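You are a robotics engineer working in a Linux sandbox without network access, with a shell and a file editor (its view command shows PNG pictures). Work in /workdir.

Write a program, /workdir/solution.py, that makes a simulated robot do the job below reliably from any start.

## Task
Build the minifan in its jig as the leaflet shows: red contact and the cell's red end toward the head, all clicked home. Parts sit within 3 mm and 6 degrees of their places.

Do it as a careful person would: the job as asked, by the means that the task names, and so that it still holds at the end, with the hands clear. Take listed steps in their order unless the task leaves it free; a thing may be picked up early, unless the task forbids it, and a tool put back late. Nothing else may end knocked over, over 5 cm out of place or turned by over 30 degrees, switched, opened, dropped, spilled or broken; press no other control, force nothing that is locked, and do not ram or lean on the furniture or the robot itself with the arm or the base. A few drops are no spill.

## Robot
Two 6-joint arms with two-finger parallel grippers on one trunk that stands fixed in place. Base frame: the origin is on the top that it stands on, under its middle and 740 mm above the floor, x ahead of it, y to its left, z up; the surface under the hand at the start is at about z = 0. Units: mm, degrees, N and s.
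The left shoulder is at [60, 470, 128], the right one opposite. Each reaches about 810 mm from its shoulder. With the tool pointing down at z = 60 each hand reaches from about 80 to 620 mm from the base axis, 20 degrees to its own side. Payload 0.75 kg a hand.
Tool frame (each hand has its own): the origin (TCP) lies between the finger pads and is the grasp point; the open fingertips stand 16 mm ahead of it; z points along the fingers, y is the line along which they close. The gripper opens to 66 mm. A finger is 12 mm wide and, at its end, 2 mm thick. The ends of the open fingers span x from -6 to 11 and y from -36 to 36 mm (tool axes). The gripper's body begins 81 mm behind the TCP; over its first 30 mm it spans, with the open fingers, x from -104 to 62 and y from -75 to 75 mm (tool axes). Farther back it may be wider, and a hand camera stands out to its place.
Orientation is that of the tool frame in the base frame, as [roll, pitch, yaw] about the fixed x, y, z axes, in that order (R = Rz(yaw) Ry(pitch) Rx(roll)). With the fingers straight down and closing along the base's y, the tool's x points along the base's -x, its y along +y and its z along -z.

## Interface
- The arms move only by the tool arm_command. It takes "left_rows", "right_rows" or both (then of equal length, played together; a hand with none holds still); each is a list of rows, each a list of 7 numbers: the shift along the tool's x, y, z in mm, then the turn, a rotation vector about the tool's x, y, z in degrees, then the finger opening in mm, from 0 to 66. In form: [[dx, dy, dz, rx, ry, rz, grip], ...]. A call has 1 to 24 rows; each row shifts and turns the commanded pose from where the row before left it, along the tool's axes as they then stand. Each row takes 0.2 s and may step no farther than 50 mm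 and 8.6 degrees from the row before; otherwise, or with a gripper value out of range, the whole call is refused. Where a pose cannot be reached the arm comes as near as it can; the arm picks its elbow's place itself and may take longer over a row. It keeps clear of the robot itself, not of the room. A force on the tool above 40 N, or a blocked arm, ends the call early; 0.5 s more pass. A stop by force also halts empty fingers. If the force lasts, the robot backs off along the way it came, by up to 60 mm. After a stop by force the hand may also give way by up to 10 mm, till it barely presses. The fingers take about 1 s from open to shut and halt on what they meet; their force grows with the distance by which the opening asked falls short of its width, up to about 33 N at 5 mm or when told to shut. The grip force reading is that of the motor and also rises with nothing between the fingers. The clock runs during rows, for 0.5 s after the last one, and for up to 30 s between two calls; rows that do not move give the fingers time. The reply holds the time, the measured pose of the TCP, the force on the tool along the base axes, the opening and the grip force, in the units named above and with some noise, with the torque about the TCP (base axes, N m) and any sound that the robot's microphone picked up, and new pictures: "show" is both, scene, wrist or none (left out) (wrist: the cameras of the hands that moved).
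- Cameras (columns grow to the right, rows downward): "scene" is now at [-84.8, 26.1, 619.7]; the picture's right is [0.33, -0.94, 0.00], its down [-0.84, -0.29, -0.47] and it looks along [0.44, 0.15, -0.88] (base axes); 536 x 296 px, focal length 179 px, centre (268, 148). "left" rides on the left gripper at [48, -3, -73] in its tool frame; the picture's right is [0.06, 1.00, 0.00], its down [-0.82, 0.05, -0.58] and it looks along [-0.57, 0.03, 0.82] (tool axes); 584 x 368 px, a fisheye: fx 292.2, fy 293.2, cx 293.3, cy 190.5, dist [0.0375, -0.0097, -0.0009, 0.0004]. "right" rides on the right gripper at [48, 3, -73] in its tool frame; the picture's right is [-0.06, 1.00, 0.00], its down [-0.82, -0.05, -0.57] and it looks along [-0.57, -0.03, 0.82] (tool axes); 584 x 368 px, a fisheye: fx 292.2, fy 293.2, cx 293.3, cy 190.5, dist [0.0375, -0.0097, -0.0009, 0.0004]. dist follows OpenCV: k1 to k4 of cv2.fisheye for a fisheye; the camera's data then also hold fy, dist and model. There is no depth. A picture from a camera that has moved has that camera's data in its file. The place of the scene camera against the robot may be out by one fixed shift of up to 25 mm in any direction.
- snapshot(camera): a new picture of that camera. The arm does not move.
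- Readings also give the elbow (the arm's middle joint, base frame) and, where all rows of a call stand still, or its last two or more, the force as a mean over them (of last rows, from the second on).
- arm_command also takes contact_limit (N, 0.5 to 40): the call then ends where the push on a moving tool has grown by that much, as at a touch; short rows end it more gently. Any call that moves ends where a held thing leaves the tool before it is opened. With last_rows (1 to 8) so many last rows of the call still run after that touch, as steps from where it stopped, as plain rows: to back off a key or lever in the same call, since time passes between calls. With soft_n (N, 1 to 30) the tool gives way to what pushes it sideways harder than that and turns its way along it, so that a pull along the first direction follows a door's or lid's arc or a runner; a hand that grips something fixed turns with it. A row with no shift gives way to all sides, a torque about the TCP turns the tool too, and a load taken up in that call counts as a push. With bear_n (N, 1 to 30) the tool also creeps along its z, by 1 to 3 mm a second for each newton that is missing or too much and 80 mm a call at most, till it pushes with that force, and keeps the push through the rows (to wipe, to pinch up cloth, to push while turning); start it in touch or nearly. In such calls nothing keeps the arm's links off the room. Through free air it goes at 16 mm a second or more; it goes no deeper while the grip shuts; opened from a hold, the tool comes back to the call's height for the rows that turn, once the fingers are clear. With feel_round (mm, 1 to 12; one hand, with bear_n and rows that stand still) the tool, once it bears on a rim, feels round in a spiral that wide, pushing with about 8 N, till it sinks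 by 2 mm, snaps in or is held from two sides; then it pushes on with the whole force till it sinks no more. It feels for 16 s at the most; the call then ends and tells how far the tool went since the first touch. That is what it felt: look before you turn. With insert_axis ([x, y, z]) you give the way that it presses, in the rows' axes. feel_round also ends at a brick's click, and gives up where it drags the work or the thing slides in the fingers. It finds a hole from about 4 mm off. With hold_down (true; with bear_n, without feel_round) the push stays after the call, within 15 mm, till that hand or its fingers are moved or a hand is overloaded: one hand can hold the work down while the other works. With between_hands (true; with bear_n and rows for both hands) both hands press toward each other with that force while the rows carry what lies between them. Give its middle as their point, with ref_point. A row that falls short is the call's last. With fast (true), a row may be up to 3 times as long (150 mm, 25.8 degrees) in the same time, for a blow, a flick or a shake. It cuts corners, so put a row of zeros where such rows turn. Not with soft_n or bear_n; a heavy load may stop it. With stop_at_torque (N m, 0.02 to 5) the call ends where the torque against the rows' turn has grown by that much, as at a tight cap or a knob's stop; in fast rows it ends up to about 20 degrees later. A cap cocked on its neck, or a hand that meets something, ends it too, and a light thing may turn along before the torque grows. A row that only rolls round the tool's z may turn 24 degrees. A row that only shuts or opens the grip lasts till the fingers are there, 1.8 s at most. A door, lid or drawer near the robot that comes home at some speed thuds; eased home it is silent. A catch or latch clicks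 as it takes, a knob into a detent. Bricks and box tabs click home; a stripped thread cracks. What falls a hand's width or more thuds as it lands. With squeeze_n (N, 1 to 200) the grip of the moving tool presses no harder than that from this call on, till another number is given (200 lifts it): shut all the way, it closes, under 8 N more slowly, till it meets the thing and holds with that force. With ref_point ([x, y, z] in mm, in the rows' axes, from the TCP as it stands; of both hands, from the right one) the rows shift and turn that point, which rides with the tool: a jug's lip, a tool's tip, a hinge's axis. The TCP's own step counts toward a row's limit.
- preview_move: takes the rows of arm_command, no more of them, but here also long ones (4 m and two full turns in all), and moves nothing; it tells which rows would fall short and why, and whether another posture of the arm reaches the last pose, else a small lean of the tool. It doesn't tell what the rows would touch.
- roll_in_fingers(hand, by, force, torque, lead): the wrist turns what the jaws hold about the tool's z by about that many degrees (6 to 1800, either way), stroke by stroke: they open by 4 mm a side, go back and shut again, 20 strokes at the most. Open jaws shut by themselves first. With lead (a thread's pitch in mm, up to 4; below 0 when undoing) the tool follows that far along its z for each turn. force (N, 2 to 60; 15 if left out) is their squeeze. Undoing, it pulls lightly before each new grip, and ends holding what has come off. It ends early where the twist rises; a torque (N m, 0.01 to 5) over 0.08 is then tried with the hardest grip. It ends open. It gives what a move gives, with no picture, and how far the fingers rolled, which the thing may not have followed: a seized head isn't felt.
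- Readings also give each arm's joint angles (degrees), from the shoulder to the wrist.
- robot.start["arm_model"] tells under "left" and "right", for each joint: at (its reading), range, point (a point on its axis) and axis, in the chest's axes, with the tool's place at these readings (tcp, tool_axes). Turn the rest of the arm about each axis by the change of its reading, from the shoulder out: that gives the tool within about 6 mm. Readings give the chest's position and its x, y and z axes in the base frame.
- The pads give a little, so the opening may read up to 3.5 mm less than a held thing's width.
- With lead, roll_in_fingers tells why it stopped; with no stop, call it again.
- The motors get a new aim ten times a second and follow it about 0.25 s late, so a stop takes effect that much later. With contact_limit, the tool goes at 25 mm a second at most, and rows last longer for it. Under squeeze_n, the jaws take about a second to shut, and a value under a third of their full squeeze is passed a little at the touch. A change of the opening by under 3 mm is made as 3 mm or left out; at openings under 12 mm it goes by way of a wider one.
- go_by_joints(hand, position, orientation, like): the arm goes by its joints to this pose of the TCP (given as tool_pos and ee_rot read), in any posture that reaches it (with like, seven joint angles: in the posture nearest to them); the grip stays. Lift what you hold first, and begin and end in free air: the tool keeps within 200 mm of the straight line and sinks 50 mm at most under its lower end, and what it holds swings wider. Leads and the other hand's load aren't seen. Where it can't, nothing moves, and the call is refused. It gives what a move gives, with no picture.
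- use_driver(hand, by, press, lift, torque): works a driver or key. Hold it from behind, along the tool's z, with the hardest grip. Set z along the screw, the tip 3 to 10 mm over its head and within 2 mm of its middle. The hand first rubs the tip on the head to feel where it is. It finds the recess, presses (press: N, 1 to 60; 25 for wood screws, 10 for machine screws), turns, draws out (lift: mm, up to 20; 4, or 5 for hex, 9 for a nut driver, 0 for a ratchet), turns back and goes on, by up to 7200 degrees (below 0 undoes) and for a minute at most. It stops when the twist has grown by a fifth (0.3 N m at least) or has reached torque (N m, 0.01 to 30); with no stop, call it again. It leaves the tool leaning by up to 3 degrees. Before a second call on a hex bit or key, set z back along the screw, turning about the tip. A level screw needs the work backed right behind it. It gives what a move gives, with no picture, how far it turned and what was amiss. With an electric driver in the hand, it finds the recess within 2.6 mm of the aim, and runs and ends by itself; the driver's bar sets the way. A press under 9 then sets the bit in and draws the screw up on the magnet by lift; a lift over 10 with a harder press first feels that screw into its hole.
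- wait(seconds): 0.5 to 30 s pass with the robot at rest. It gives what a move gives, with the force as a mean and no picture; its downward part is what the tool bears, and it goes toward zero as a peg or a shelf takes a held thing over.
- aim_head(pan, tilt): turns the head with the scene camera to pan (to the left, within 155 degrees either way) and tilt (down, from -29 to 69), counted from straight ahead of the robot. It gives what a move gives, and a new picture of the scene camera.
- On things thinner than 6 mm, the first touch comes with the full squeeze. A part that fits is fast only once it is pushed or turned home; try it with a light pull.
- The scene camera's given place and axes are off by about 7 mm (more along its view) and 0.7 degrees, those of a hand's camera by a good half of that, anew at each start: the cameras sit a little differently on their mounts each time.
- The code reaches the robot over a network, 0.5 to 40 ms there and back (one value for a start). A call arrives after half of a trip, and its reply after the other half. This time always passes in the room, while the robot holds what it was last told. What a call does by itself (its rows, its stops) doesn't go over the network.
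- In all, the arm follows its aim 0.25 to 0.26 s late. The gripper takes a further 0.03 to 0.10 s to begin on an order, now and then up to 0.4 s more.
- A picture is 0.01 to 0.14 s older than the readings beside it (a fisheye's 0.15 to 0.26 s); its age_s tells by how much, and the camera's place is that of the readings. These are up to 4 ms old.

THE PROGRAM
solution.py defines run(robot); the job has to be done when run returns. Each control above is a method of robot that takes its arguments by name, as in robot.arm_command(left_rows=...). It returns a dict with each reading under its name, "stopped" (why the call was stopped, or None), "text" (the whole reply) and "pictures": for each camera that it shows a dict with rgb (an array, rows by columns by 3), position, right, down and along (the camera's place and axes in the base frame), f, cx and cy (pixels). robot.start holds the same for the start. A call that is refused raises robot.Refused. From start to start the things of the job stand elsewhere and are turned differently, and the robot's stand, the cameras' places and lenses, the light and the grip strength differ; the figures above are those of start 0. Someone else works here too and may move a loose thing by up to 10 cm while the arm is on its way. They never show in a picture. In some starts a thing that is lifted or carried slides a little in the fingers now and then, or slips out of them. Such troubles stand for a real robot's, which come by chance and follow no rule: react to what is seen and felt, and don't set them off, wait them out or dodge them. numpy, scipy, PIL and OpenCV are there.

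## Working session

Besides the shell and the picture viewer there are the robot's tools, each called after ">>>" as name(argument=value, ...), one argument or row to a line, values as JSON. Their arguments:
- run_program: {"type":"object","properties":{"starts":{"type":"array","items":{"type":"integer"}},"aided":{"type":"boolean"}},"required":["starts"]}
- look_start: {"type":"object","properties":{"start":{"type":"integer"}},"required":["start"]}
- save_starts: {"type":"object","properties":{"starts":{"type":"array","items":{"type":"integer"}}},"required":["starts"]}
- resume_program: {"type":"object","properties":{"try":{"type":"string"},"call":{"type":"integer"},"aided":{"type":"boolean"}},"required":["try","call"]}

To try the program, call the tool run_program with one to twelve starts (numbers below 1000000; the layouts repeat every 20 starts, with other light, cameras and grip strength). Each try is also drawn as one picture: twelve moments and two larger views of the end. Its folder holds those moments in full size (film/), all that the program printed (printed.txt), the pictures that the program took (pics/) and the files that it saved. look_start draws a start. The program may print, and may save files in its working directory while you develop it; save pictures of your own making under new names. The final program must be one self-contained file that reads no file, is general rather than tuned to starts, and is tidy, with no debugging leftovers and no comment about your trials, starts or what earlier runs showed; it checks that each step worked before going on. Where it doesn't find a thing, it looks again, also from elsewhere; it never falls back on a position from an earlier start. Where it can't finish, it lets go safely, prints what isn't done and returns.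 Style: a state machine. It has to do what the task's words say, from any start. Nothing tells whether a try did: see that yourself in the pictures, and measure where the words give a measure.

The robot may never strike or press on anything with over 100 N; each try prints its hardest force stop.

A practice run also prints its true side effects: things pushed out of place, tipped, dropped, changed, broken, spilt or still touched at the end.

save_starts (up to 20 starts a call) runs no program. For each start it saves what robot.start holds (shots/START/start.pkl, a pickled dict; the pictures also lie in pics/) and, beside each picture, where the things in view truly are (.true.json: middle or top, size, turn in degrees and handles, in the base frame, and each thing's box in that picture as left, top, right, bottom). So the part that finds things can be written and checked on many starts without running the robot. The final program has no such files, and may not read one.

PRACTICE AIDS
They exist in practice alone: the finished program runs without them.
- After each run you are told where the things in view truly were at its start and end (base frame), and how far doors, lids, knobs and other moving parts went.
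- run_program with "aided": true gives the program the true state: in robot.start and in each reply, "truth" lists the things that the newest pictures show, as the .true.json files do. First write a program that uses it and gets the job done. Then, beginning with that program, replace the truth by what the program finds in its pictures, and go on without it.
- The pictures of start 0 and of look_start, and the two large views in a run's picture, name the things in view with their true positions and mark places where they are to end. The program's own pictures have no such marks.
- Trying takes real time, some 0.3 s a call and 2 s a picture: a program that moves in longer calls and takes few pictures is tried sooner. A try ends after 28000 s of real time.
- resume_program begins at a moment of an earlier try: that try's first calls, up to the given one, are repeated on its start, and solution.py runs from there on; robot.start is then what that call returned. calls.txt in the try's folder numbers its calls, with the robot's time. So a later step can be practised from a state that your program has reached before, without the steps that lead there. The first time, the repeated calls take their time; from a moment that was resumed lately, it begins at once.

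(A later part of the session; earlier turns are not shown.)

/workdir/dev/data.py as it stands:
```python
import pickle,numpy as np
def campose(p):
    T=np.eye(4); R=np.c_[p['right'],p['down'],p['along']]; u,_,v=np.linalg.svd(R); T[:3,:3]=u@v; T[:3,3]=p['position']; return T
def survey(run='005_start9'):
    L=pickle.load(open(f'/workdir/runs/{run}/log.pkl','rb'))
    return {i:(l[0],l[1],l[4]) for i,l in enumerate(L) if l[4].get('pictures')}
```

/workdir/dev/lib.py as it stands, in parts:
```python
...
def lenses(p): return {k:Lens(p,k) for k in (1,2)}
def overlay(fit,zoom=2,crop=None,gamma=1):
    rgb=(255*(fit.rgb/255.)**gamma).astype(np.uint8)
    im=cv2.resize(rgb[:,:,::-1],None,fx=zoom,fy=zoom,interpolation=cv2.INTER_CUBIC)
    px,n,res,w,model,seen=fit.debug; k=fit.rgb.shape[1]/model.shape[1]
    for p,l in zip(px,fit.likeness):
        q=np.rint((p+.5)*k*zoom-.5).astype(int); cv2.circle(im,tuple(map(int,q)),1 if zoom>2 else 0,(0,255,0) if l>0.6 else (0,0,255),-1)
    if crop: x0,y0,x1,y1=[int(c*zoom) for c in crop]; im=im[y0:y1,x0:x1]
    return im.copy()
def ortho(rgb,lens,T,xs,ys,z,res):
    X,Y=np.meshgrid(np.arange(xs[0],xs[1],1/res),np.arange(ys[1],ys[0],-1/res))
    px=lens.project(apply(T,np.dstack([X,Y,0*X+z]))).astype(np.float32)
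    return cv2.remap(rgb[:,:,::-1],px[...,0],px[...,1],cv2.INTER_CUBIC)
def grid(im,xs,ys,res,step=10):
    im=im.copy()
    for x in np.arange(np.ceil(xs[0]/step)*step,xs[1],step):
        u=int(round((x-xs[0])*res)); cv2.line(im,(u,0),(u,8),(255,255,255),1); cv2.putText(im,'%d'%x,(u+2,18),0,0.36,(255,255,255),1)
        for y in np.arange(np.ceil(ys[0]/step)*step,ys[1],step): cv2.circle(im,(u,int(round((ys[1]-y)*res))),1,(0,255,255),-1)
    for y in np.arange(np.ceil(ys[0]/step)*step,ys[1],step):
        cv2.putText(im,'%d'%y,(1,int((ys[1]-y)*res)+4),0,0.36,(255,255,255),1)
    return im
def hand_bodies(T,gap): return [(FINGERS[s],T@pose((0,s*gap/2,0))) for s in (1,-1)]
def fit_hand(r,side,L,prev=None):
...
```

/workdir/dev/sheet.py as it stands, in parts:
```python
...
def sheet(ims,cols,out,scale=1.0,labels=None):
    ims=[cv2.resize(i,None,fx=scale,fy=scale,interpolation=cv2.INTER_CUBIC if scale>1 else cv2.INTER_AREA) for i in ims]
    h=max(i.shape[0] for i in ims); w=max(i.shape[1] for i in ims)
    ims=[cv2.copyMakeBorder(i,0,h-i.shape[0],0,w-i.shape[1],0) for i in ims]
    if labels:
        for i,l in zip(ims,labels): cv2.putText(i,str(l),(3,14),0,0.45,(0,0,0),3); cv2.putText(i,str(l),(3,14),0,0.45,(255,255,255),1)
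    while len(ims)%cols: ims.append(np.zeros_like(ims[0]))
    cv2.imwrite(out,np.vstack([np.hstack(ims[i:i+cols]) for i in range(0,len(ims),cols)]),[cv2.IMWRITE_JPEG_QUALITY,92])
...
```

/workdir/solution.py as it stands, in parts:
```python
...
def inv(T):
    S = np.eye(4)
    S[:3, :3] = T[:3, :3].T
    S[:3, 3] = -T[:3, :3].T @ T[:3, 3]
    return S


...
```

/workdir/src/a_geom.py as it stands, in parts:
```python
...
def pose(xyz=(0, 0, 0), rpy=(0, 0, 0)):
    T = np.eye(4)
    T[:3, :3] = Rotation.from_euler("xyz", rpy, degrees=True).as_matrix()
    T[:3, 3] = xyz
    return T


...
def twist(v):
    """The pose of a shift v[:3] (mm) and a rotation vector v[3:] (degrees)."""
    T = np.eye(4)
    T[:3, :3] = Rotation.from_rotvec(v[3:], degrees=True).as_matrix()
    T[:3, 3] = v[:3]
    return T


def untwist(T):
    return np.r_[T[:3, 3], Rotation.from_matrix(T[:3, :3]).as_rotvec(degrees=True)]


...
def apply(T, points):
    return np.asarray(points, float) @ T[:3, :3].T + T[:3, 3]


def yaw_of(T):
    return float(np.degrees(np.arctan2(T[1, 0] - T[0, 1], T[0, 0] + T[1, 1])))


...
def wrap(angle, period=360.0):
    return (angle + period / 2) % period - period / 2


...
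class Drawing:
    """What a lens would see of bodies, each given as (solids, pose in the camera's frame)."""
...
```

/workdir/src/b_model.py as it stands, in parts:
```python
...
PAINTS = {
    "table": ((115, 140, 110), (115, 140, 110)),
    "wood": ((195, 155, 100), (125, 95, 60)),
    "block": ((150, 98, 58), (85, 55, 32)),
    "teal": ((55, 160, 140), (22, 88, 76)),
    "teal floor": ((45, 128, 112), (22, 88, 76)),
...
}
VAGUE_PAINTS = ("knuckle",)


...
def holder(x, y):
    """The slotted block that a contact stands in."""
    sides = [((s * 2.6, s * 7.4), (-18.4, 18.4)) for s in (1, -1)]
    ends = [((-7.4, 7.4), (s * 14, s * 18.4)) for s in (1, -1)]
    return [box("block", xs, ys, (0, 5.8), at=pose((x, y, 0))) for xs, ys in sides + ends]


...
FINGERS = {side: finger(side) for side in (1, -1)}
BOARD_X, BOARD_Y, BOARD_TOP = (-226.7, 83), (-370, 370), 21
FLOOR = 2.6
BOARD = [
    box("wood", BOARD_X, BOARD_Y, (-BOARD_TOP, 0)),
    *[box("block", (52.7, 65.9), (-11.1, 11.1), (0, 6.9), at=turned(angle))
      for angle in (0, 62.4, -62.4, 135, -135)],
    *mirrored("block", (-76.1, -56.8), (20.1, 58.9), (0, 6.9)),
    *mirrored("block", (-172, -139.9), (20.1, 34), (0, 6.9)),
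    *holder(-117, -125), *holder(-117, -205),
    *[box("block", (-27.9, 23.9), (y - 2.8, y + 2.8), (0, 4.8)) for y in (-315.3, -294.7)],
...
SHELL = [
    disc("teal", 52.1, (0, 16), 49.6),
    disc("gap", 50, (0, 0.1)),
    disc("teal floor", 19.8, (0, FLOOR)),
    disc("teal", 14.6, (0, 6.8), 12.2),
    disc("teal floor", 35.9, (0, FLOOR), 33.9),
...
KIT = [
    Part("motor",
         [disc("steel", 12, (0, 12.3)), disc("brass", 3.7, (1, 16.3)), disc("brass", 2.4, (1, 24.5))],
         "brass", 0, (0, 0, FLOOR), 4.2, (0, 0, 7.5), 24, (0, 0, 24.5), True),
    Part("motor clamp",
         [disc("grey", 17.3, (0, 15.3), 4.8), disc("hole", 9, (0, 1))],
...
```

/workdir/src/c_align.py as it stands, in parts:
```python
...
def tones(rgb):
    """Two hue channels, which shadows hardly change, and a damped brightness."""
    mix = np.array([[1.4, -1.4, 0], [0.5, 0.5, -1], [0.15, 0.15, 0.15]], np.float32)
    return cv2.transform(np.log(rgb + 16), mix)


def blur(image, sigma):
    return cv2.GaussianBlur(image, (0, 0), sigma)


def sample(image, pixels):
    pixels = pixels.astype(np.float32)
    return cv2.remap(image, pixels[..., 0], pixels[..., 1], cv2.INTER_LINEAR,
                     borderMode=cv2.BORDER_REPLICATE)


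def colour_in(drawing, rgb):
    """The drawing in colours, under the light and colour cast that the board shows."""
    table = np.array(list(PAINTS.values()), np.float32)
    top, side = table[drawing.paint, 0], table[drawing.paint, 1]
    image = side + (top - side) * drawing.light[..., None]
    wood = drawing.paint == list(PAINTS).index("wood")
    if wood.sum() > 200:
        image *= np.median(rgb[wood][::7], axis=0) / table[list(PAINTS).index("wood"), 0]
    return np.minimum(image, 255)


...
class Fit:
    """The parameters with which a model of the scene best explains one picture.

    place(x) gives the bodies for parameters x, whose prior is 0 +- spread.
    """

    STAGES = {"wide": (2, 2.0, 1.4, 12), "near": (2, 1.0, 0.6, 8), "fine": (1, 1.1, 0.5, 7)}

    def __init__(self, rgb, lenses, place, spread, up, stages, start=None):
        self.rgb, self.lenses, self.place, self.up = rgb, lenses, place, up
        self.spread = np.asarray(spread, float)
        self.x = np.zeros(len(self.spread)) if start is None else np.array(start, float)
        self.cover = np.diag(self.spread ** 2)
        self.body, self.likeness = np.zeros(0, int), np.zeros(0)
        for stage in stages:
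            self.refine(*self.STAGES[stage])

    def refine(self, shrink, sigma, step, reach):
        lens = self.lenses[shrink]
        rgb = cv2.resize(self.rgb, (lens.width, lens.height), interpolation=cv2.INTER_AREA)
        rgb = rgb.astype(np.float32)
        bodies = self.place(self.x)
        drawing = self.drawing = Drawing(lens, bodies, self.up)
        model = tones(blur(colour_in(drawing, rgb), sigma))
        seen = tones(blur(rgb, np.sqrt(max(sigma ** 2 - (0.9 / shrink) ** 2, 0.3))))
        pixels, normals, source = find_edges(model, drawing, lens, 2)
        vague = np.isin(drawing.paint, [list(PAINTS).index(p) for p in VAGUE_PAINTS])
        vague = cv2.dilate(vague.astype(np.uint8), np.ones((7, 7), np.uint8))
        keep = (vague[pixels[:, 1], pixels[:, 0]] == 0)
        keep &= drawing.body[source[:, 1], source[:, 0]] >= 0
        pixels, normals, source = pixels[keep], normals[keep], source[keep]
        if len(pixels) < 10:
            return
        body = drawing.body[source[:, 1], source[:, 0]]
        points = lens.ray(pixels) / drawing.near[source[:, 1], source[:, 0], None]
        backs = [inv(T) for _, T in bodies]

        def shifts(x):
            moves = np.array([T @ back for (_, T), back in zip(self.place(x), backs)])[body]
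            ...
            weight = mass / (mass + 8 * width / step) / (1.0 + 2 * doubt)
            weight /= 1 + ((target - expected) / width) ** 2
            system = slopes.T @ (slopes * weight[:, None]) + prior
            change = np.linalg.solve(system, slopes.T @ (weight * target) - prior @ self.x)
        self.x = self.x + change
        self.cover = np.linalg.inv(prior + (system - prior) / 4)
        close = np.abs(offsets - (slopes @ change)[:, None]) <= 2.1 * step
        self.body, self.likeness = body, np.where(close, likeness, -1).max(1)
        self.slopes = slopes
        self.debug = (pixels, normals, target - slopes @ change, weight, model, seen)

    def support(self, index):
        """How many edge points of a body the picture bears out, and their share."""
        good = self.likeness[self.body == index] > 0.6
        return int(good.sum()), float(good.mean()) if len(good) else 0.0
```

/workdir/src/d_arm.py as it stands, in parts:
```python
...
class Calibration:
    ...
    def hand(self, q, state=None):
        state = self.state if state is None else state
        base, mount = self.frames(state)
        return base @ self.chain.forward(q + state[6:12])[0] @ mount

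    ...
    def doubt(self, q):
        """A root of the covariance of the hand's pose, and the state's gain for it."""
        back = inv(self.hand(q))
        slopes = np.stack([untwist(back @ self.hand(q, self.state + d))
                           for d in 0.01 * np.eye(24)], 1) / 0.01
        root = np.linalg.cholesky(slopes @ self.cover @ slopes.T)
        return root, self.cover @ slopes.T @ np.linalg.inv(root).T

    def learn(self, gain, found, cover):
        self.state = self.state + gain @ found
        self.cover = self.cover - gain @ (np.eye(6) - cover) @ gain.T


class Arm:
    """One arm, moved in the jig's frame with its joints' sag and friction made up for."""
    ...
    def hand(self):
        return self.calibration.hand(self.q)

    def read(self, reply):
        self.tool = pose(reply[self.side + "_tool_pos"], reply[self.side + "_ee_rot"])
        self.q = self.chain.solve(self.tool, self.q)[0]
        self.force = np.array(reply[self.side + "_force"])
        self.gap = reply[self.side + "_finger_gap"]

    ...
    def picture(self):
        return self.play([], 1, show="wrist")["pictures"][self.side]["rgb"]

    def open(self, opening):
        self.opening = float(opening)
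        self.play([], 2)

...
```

View /workdir/pics/a.png

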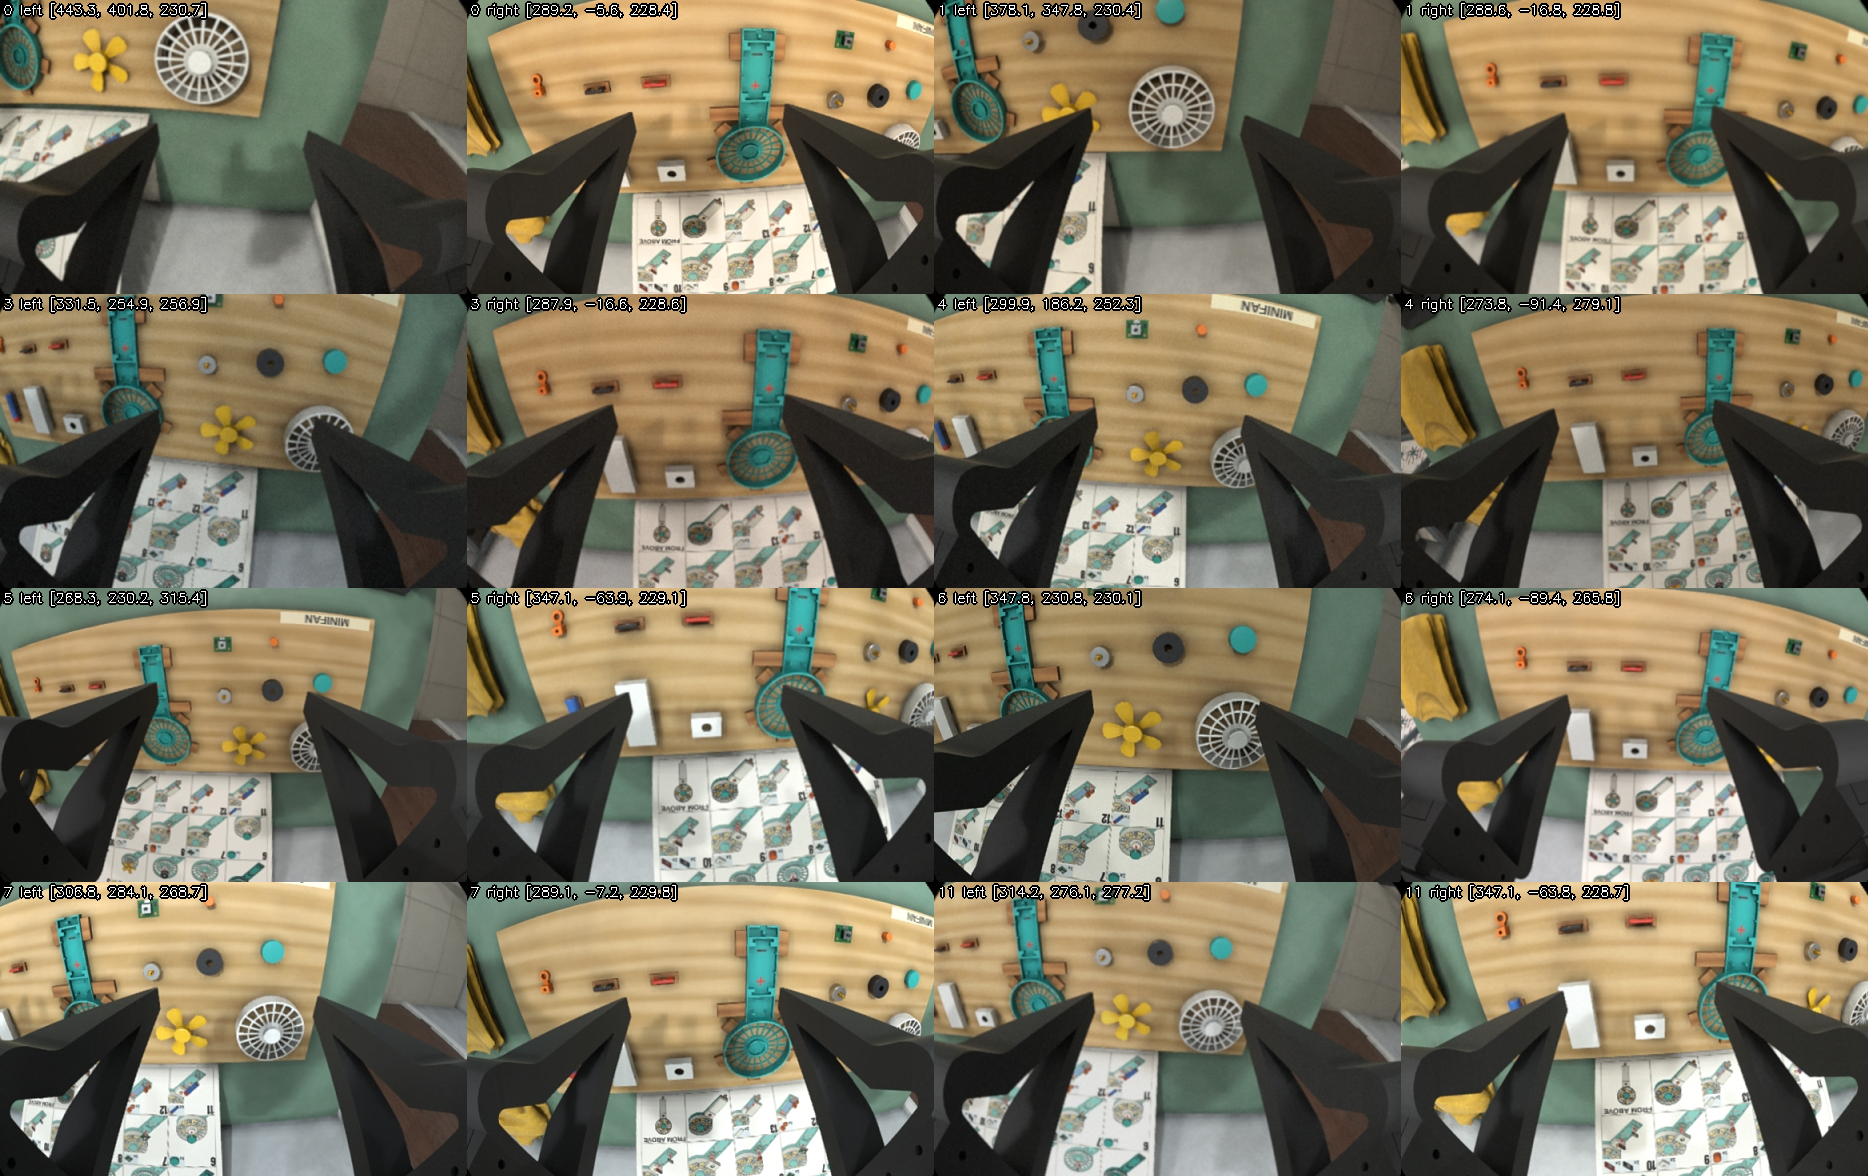

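```bash
cd /workdir; python3 - <<'EOF'
s=open('src/c_align.py').read()
s=s.replace('''    place(x) gives the bodies for parameters x, whose prior is 0 +- spread.
''','''    place(x) gives the bodies for parameters x, whose prior is 0 +- spread. Only the edges of
    the first bodies (their number is "trusted") count; the others just hide what is behind them.
''')
s=s.replace('''def __init__(self, rgb, lenses, place, spread, up, stages, start=None):
        self.rgb, self.lenses, self.place, self.up = rgb, lenses, place, up
''','''def __init__(self, rgb, lenses, place, trusted, spread, up, stages):
        self.rgb, self.lenses, self.place, self.trusted, self.up = rgb, lenses, place, trusted, up
''')
s=s.replace("np.zeros(len(self.spread)) if start is None else np.array(start, float)","np.zeros(len(self.spread))")
s=s.replace("        keep &= drawing.body[source[:, 1], source[:, 0]] >= 0\n","        keep &= np.isin(drawing.body[source[:, 1], source[:, 0]], range(self.trusted))\n")
s=s.replace("        self.slopes = slopes\n","")
s=s.replace('''    wood = drawing.paint == list(PAINTS).index("wood")
    if wood.sum() > 200:
        image *= np.median(rgb[wood][::7], axis=0) / table[list(PAINTS).index("wood"), 0]
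    return np.minimum(image, 255)
''','''    return np.minimum(image * colour_cast(drawing, rgb), 255)
''')
s=s.replace('''def colour_in(drawing, rgb):''','''def painted(paints, names):
    return np.isin(paints, [list(PAINTS).index(name) for name in names])


def colour_cast(drawing, rgb):
    wood = painted(drawing.paint, ["wood"])
    if wood.sum() < 200:
        return np.ones(3, np.float32)
    return (np.median(rgb[wood][::7], axis=0) / PAINTS["wood"][0]).astype(np.float32)


def nearest_paints(rgb):
    """For each pixel, the paint whose lit or shaded colour is most like it."""
    table = np.array(list(PAINTS.values()), np.float32)
    palette = tones(np.stack([table[:, 0], table.mean(1), table[:, 1]], 1)).reshape(-1, 3)
    return ((palette ** 2).sum(1) - 2 * tones(rgb) @ palette.T).argmin(-1) // 3


def colour_in(drawing, rgb):''')
s=s.replace('''        vague = np.isin(drawing.paint, [list(PAINTS).index(p) for p in VAGUE_PAINTS])
        vague = cv2.dilate(vague.astype(np.uint8), np.ones((7, 7), np.uint8))
        keep = (vague[pixels[:, 1], pixels[:, 0]] == 0)
''','''        keep = ~grown(painted(drawing.paint, ["knuckle"]), 3)[pixels[:, 1], pixels[:, 0]]
''')
s=s.replace('''def sample(image, pixels):''','''def grown(mask, margin):
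    return cv2.dilate(mask.astype(np.uint8), np.ones((2 * margin + 1,) * 2, np.uint8)) > 0


def sample(image, pixels):''')
open('src/c_align.py','w').write(s)
s=open('src/b_model.py').read()
s=s.replace('VAGUE_PAINTS = ("knuckle",)\n','''LOOK_ALIKES = {
    "white": ("white", "steel", "switch"),
    "steel": ("white", "steel", "switch"),
    "grey": ("grey", "black", "hole", "finger", "knuckle"),
    "black": ("grey", "black", "hole", "finger", "knuckle"),
    "teal": ("teal", "teal floor"),
}
''')
s=s.replace('"brass", 0, (0, 0, FLOOR)','"steel", 0, (0, 0, FLOOR)')
open('src/b_model.py','w').write(s)
EOF
cat > src/e_see.py <<'EOF'


# ---------------------------------------------------------------- looking

COARSE = ("wide", "wide", "wide", "near", "near", "fine")
CLOSE = ("wide", "near", "fine", "fine")
LYING_DOUBT = (4, 4, 0.1, 0.1, 0.1, 8)


def finger_bodies(T, gap):
    return [(FINGERS[side], T @ pose((0, side * gap / 2, 0))) for side in (1, -1)]


def patches(mask, least):
    count, labels, stats, _ = cv2.connectedComponentsWithStats(grown(mask, 1).astype(np.uint8))
    found = [mask & (labels == k) for k in range(1, count) if stats[k, cv2.CC_STAT_AREA] >= least]
    return [patch for patch in found if patch.sum() >= least]


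def on_level(rays, camera, height):
    """Where rays (3 x ...) of a camera meet a level plane, and the area that each pixel covers."""
    rays = np.moveaxis(rays, 0, -1) @ camera[:3, :3].T
    reach = (camera[2, 3] - height) / np.maximum(-rays[..., 2], 0.05)
    return camera[:3, 3] + rays * reach[..., None], reach ** 3 / (camera[2, 3] - height)


class View:
    """One picture from a hand's camera, and what can be told from it."""

    def __init__(self, arm, places):
        self.arm, self.places = arm, places
        self.rgb = arm.picture()
        self.lens = arm.lenses[1]

    @property
    def camera(self):
        return self.arm.hand @ self.arm.camera

    def bodies(self, hand, parts):
        back = inv(hand @ self.arm.camera)
        return ([(BOARD, back), (SHELL, back)]
                + [(part.solids, back @ self.places[part]) for part in parts]
                + finger_bodies(inv(self.arm.camera), self.arm.gap))

    def fit(self, place, trusted, spread, stages):
        return Fit(self.rgb, self.arm.lenses, place, trusted, spread, self.camera[2, :3], stages)

    def find_fingers(self):
        """Measures where the camera sits on the hand."""
        back = inv(self.arm.camera)
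        wall = ([box("wood", (-900, 900), (-900, 900), (300, 301))], np.eye(4))
        fit = self.fit(lambda x: finger_bodies(back @ twist(x), self.arm.gap) + [wall],
                       2, (4, 4, 4, 0.5, 0.5, 0.5), CLOSE)
        if min(fit.support(0)[1], fit.support(1)[1]) < 0.4:
            return False
        self.arm.camera = inv(back @ twist(fit.x))
        return True

    def find_jig(self):
        """Takes the largest teal patch for the shell, and checks that against the model."""
        calibration = self.arm.calibration
        calibration.__init__(self.arm.chain, pose((0, 0, BOARD_TOP)))
        spots, areas = on_level(self.lens.rays, self.camera, 5)
        teal = painted(nearest_paints(blur(self.rgb.astype(np.float32), 1)), LOOK_ALIKES["teal"])
        teal &= self.lens.usable & (np.abs(spots[..., :2]).max(-1) < 700)
        patch = max(patches(teal, 500), key=np.sum, default=None)
        if patch is None:
            return False
        points = spots[patch][:, :2]
        middle = np.average(points, axis=0, weights=areas[patch])
        axis = np.linalg.eigh(np.cov(points.T, aweights=areas[patch]))[1][:, 1]
        along, across = (points - middle) @ axis, (points - middle) @ (-axis[1], axis[0])
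        if np.average(along, weights=areas[patch] * across ** 2) < 0:
            axis, along = -axis, -along
        head = middle + axis * (np.mean(np.percentile(along, (0.3, 99.7))) + 62.6)
        calibration.jig = pose((*head, BOARD_TOP), (0, 0, np.degrees(np.arctan2(axis[1], axis[0]))))
        return self.measure(stages=COARSE).jig > 0.5

    def measure(self, part=None, place=None, doubt=(), fitted=(), held=False, stages=CLOSE):
        """Finds the hand against the jig and, if given, a part near where it is believed to be.

        A held part's place is counted in the hand's frame, any other's in the jig's.
        """
        arm = self.arm
        hand, (root, gain) = arm.hand, arm.calibration.doubt(arm.q)
        others = sorted((p for p in self.places if p is not part), key=lambda p: p not in fitted)

        def part_place(x):
            return place @ pose(part.grip) @ twist(x[6:]) @ inv(pose(part.grip))

        def scene(x):
            now = hand @ twist(root @ x[:6])
            if part is None:
                return self.bodies(now, others)
            back = inv(arm.camera) if held else inv(now @ arm.camera)
            return [(part.solids, back @ part_place(x))] + self.bodies(now, others)

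        first = part is not None
        trusted = first + 2 + sum(p in fitted for p in others)
        fit = self.fit(scene, trusted, np.r_[np.ones(6), doubt], stages)
        points, jig = fit.support(range(first, trusted))
        if points > 30 and jig > 0.4:
            arm.calibration.learn(gain, fit.x[:6], fit.cover[:6, :6])
        if part is None:
            return Sight(jig, None, 0, 0)
        return Sight(jig, part_place(fit.x), *fit.support(0))

    def search(self, parts):
        """Looks over the board for parts whose places are not known, and notes those it finds."""
        back = inv(self.camera)
        for part in sorted(parts, key=lambda p: -footprint(p)):
            self.places.pop(part, None)
        rgb = blur(self.rgb.astype(np.float32), 0.7)
        paints = None
        for part in sorted(parts, key=lambda p: -footprint(p)):
            bodies = self.bodies(self.arm.hand, self.places)
            known = Drawing(self.lens, bodies, back[:3, 2])
            if paints is None:
                paints = nearest_paints(rgb / colour_cast(known, rgb))
            alike = LOOK_ALIKES.get(part.colour, [part.colour])
            free = self.lens.usable & ~grown(painted(known.paint, [*alike, "label"]), 3)
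            free &= ~grown(known.body >= len(bodies) - 2, 6) & grown(known.body >= 0, 10)
            guesses = [guess for patch in patches(painted(paints, alike) & free, 12)
                       for guess in self.guesses(part, patch, free, alike)]
            checked = [self.check(part, place) for _, place in sorted(guesses, key=lambda g: -g[0])[:4]]
            best = max(checked, key=lambda sight: sight.points * sight.share ** 2, default=None)
            if best and best.points >= 8 and best.share > 0.55:
                self.places[part] = best.place

    def guesses(self, part, patch, free, alike):
        """The places at which a part would cover a patch of its colour best."""
        camera = self.camera

        def middle(mask):
            return on_level(self.lens.rays[:, mask].mean(1), camera, 10)[0] * (1, 1, 0)

        def drawn(place):
            drawing = Drawing(self.lens, [(part.solids, inv(camera) @ place)], camera[2, :3])
            lit = (drawing.light > 0.5) | (part.colour != "steel")
            return painted(drawing.paint, alike) & lit & free

        aim, scored = middle(patch), []
        if not on_board(aim, -10) or not 0.3 < drawn(pose(aim)).sum() / patch.sum() < 4:
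            return []
        for yaw in np.arange(0, part.period or 1, min(part.period / 6, 15) or 1):
            place = pose(aim, (0, 0, yaw))
            mask = drawn(place)
            if mask.any():
                place[:3, 3] += aim - middle(mask)
                mask = drawn(place)
            scored.append(((mask & patch).sum() / (mask | patch).sum(), place))
        return [(score, place) for k, (score, place) in enumerate(scored)
                if score >= max(0.3, scored[k - 1][0], scored[(k + 1) % len(scored)][0])]

    def check(self, part, place):
        back = inv(self.camera)
        rest = self.bodies(self.arm.hand, self.places)
        fit = self.fit(lambda x: [(part.solids, back @ place @ twist(x))] + rest,
                       1, LYING_DOUBT, ("near", "fine", "fine"))
        return Sight(1.0, place @ twist(fit.x), *fit.support(0))


@dataclass
class Sight:
    """How much of the jig's outline a picture bore out, and the same for a part and its place."""

    jig: float
    place: np.ndarray
    points: int
    share: float


def footprint(part):
    return np.prod(np.ptp(outline(part), axis=0)[:2])


def outline(part):
    return np.concatenate([apply(solid.at, solid.outline) for solid in part.solids])


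def on_board(point, margin):
    return (BOARD_X[0] + margin < point[0] < BOARD_X[1] - margin
            and BOARD_Y[0] + margin < point[1] < BOARD_Y[1] - margin)
EOF
python3 - <<'EOF'
s=open('/workdir/src/c_align.py').read()
s=s.replace('''    def support(self, index):
        """How many edge points of a body the picture bears out, and their share."""
        good = self.likeness[self.body == index] > 0.6''','''    def support(self, bodies):
        """How many edge points of some bodies the picture bears out, and their share."""
        good = self.likeness[np.isin(self.body, bodies)] > 0.6''')
open('/workdir/src/c_align.py','w').write(s)
s=open('/workdir/src/b_model.py').read()
s=s.replace('''    "block":''','''    "label": ((205, 190, 150), (205, 190, 150)),
    "block":''')
s=s.replace('''    *holder(-117''','''    box("label", (-222, -202), (235, 360), (0, 0.2)),
    *holder(-117''')
open('/workdir/src/b_model.py','w').write(s)
s=open('/workdir/dev/lib.py').read()
s=s.replace('[abc]_*','[a-e]_*')
s=s[:s.index('def hand_bodies')]+'''
FITS=[]
_fi=Fit.__init__
def _init(self,*a,**k): _fi(self,*a,**k); FITS.append(self); del FITS[:-30]
Fit.__init__=_init
class Still:
    def __init__(s,start): s.start=start; s.reply=start
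    def arm_command(s,**k): return s.reply
PART={p.name:p for p in KIT}
HOME=dict(zip(KIT,[(-87,120),(-97,200),(17.2,155.1),(6,290),(-112,285),(-172,120),(-177,200),(23,-120),(-117,-125),(-117,-205),(-2,-305),(-137,-295),(0,-212)]))
'''
open('/workdir/dev/lib.py','w').write(s)
EOF
cd dev; cat > t7.py <<'EOF'
from lib import *
ims=[];lab=[]
for k in map(int,sys.argv[1:]):
    st=pickle.load(open(f'../shots/{k}/start.pkl','rb'))
    for side in ('left','right'):
        t=time.time(); arm=Arm(Still(st),side); places={}; v=View(arm,places); c0=arm.camera
        ok=v.find_fingers(); s0=FITS[-1].support([0,1]); j=v.find_jig(); f=FITS[-1]; t1=time.time()-t
        out=f'{k} {side} fingers {ok} {s0[1]:.2f} {untwist(inv(c0)@arm.camera)} jig {j} '
        if j:
            out+=f'{f.support([0,1])[1]:.2f} {f.x}'
            v.search(KIT)
            out+='\n    '+'; '.join(f'{p.name} {(T[:2,3]-HOME[p]).round(1)} {wrap(yaw_of(T),p.period or 1):.0f}' for p,T in places.items())
            v.measure(fitted=KIT); f=FITS[-1]
            if k==5 and side=='left': cv2.imwrite('../pics/b.png',grid(ortho(v.rgb,v.lens,inv(v.camera),(-240,-170),(200,380),0,5),(-240,-170),(200,380),5))
        print(out,'%.1f %.1f'%(t1,time.time()-t)); ims.append(overlay(f,1)); lab.append(f'{k} {side}')
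sheet(ims,3,'../pics/a.png',1,lab)
EOF
export OMP_NUM_THREADS=1 OPENBLAS_NUM_THREADS=1; python3 t7.py 0 1 3 4 5 7
```

```text
0 left fingers False 0.50 [0. 0. 0. 0. 0. 0.] jig False  0.4 0.4
0 right fingers True 0.83 [-3.94  1.24 -1.6   0.1  -0.29 -0.02] jig True 0.90 [ 1.72 -0.24  0.03 -0.92 -1.5   0.29]
    motor clamp [ 0.4 -0.2] -0; switch cover [ 0.9 -0.1] 0; centre cap [0.3 0.4] -0; motor [ 0.8 -0.2] -0; strap eye [0.8 0.4] -5; button [0.6 0. ] 0; red contact [ 1.5 -0.8] -1 0.4 3.2
1 left fingers False 0.50 [0. 0. 0. 0. 0. 0.] jig True 0.86 [ 1.82 -0.69 -0.07 -1.08 -0.72 -2.15]
    grille [-1.8 -3.4] -0; battery lid [22.2 90.3] 22; centre cap [-1.1 -3.2] -0; motor [-1.4 -3.3] 0 0.5 2.4
1 right fingers True 0.62 [-1.33  1.33 -4.03 -0.13 -0.15 -0.32] jig False  0.5 0.5
3 left fingers False 0.54 [0. 0. 0. 0. 0. 0.] jig True 0.76 [ 1.38  0.7   0.24  1.84 -0.65 -0.45]
    battery lid [ 0.5 -0.1] 1; motor clamp [3.1 0.1] -0; switch cover [ 0.5 -1. ] -2; cell [ 0.6 -0.9] -2; centre cap [ 2.7 -0.3] -0; motor [ 2.5 -0.2] 0; button [3.3 0.4] -0; black contact [ 95.5 170.7] 73 0.4 3.7
3 right fingers True 0.75 [ 1.89  0.75 11.33  0.4  -0.16  0.03] jig True 0.86 [ 1.23 -0.19  0.03 -0.78 -0.22  0.38]
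    battery lid [-0.   0.8] -0; motor clamp [ 0.5 -0.1] 0; switch cover [0.4 0.3] 0; centre cap [0.5 1.4] 0; motor [ 0.2 -0.4] 0; strap eye [0.4 1.1] -3; button [0.9 0.4] -0; red contact [ 0.9 -0.1] -1; black contact [137.3 168.6] -43 0.5 3.4
4 left fingers False 0.53 [0. 0. 0. 0. 0. 0.] jig True 0.76 [ 0.98  0.27 -0.19  0.26  0.39  0.52]
    motor clamp [2.  0.5] -0; switch cover [-54.3 -93.7] -7; centre cap [1.7 0.2] 0; motor [1.3 0.3] -0; button [1.8 0.9] -0 0.5 2.4
4 right fingers True 0.64 [ 0.2  -1.57  2.71 -0.23 -0.17  0.08] jig True 0.86 [ 1.47  0.16  0.09 -0.04 -0.62  1.12]
    grille [ 0.1 -1.2] -2; battery lid [0.8 0.3] 0; motor clamp [ 0.9 -0.2] -0; switch cover [0.6 0.5] -0; centre cap [0.9 0.2] 0; motor [ 0.6 -0.2] -0; strap eye [2.8 0.8] 168; button [1.5 0.3] 0; red contact [1.5 0.2] -3 0.4 3.2
5 left fingers True 0.61 [ 0.59  5.88 -3.03  0.02  0.34 -0.24] jig False  0.4 0.4
5 right fingers True 0.65 [-2.5   4.78 -0.22 -0.03 -0.04 -0.37] jig True 0.86 [ 1.43 -0.39  0.03 -1.24 -1.21  1.35]
    battery lid [ 1.1 -0.4] -0; motor clamp [ 1.9 -0.1] -0; switch cover [ 1.5 -0.6] -0; circuit board [-0.2  0.1] -93; motor [ 1.7 -0.9] 0; strap eye [ 1.3 -0. ] -3; red contact [ 1.  -0.3] -0 0.3 3.4
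7 left fingers False 0.54 [0. 0. 0. 0. 0. 0.] jig True 0.88 [ 0.63 -0.86  0.35 -1.34  0.35  0.71]
    motor clamp [2.5 0.7] -0; centre cap [2.1 0.5] -0; motor [1.6 0.3] 0 0.4 2.5
7 right fingers True 0.85 [-0.47 -0.11 -0.88 -0.   -0.48  0.33] jig True 0.90 [ 0.84 -0.35 -0.21 -1.13  0.89  0.78]
    battery lid [15.7  0.6] 0; motor clamp [ 0.7 -0.1] -0; switch cover [0.8 0.2] 0; centre cap [ 0.4 -0.2] 0; motor [0.5 0.2] -0; strap eye [0.3 0.9] -4; button [ 0.9 -0.2] 0; red contact [ 1.1 -0.5] -3; black contact [1.2 0.5] -1 0.5 3.3
```

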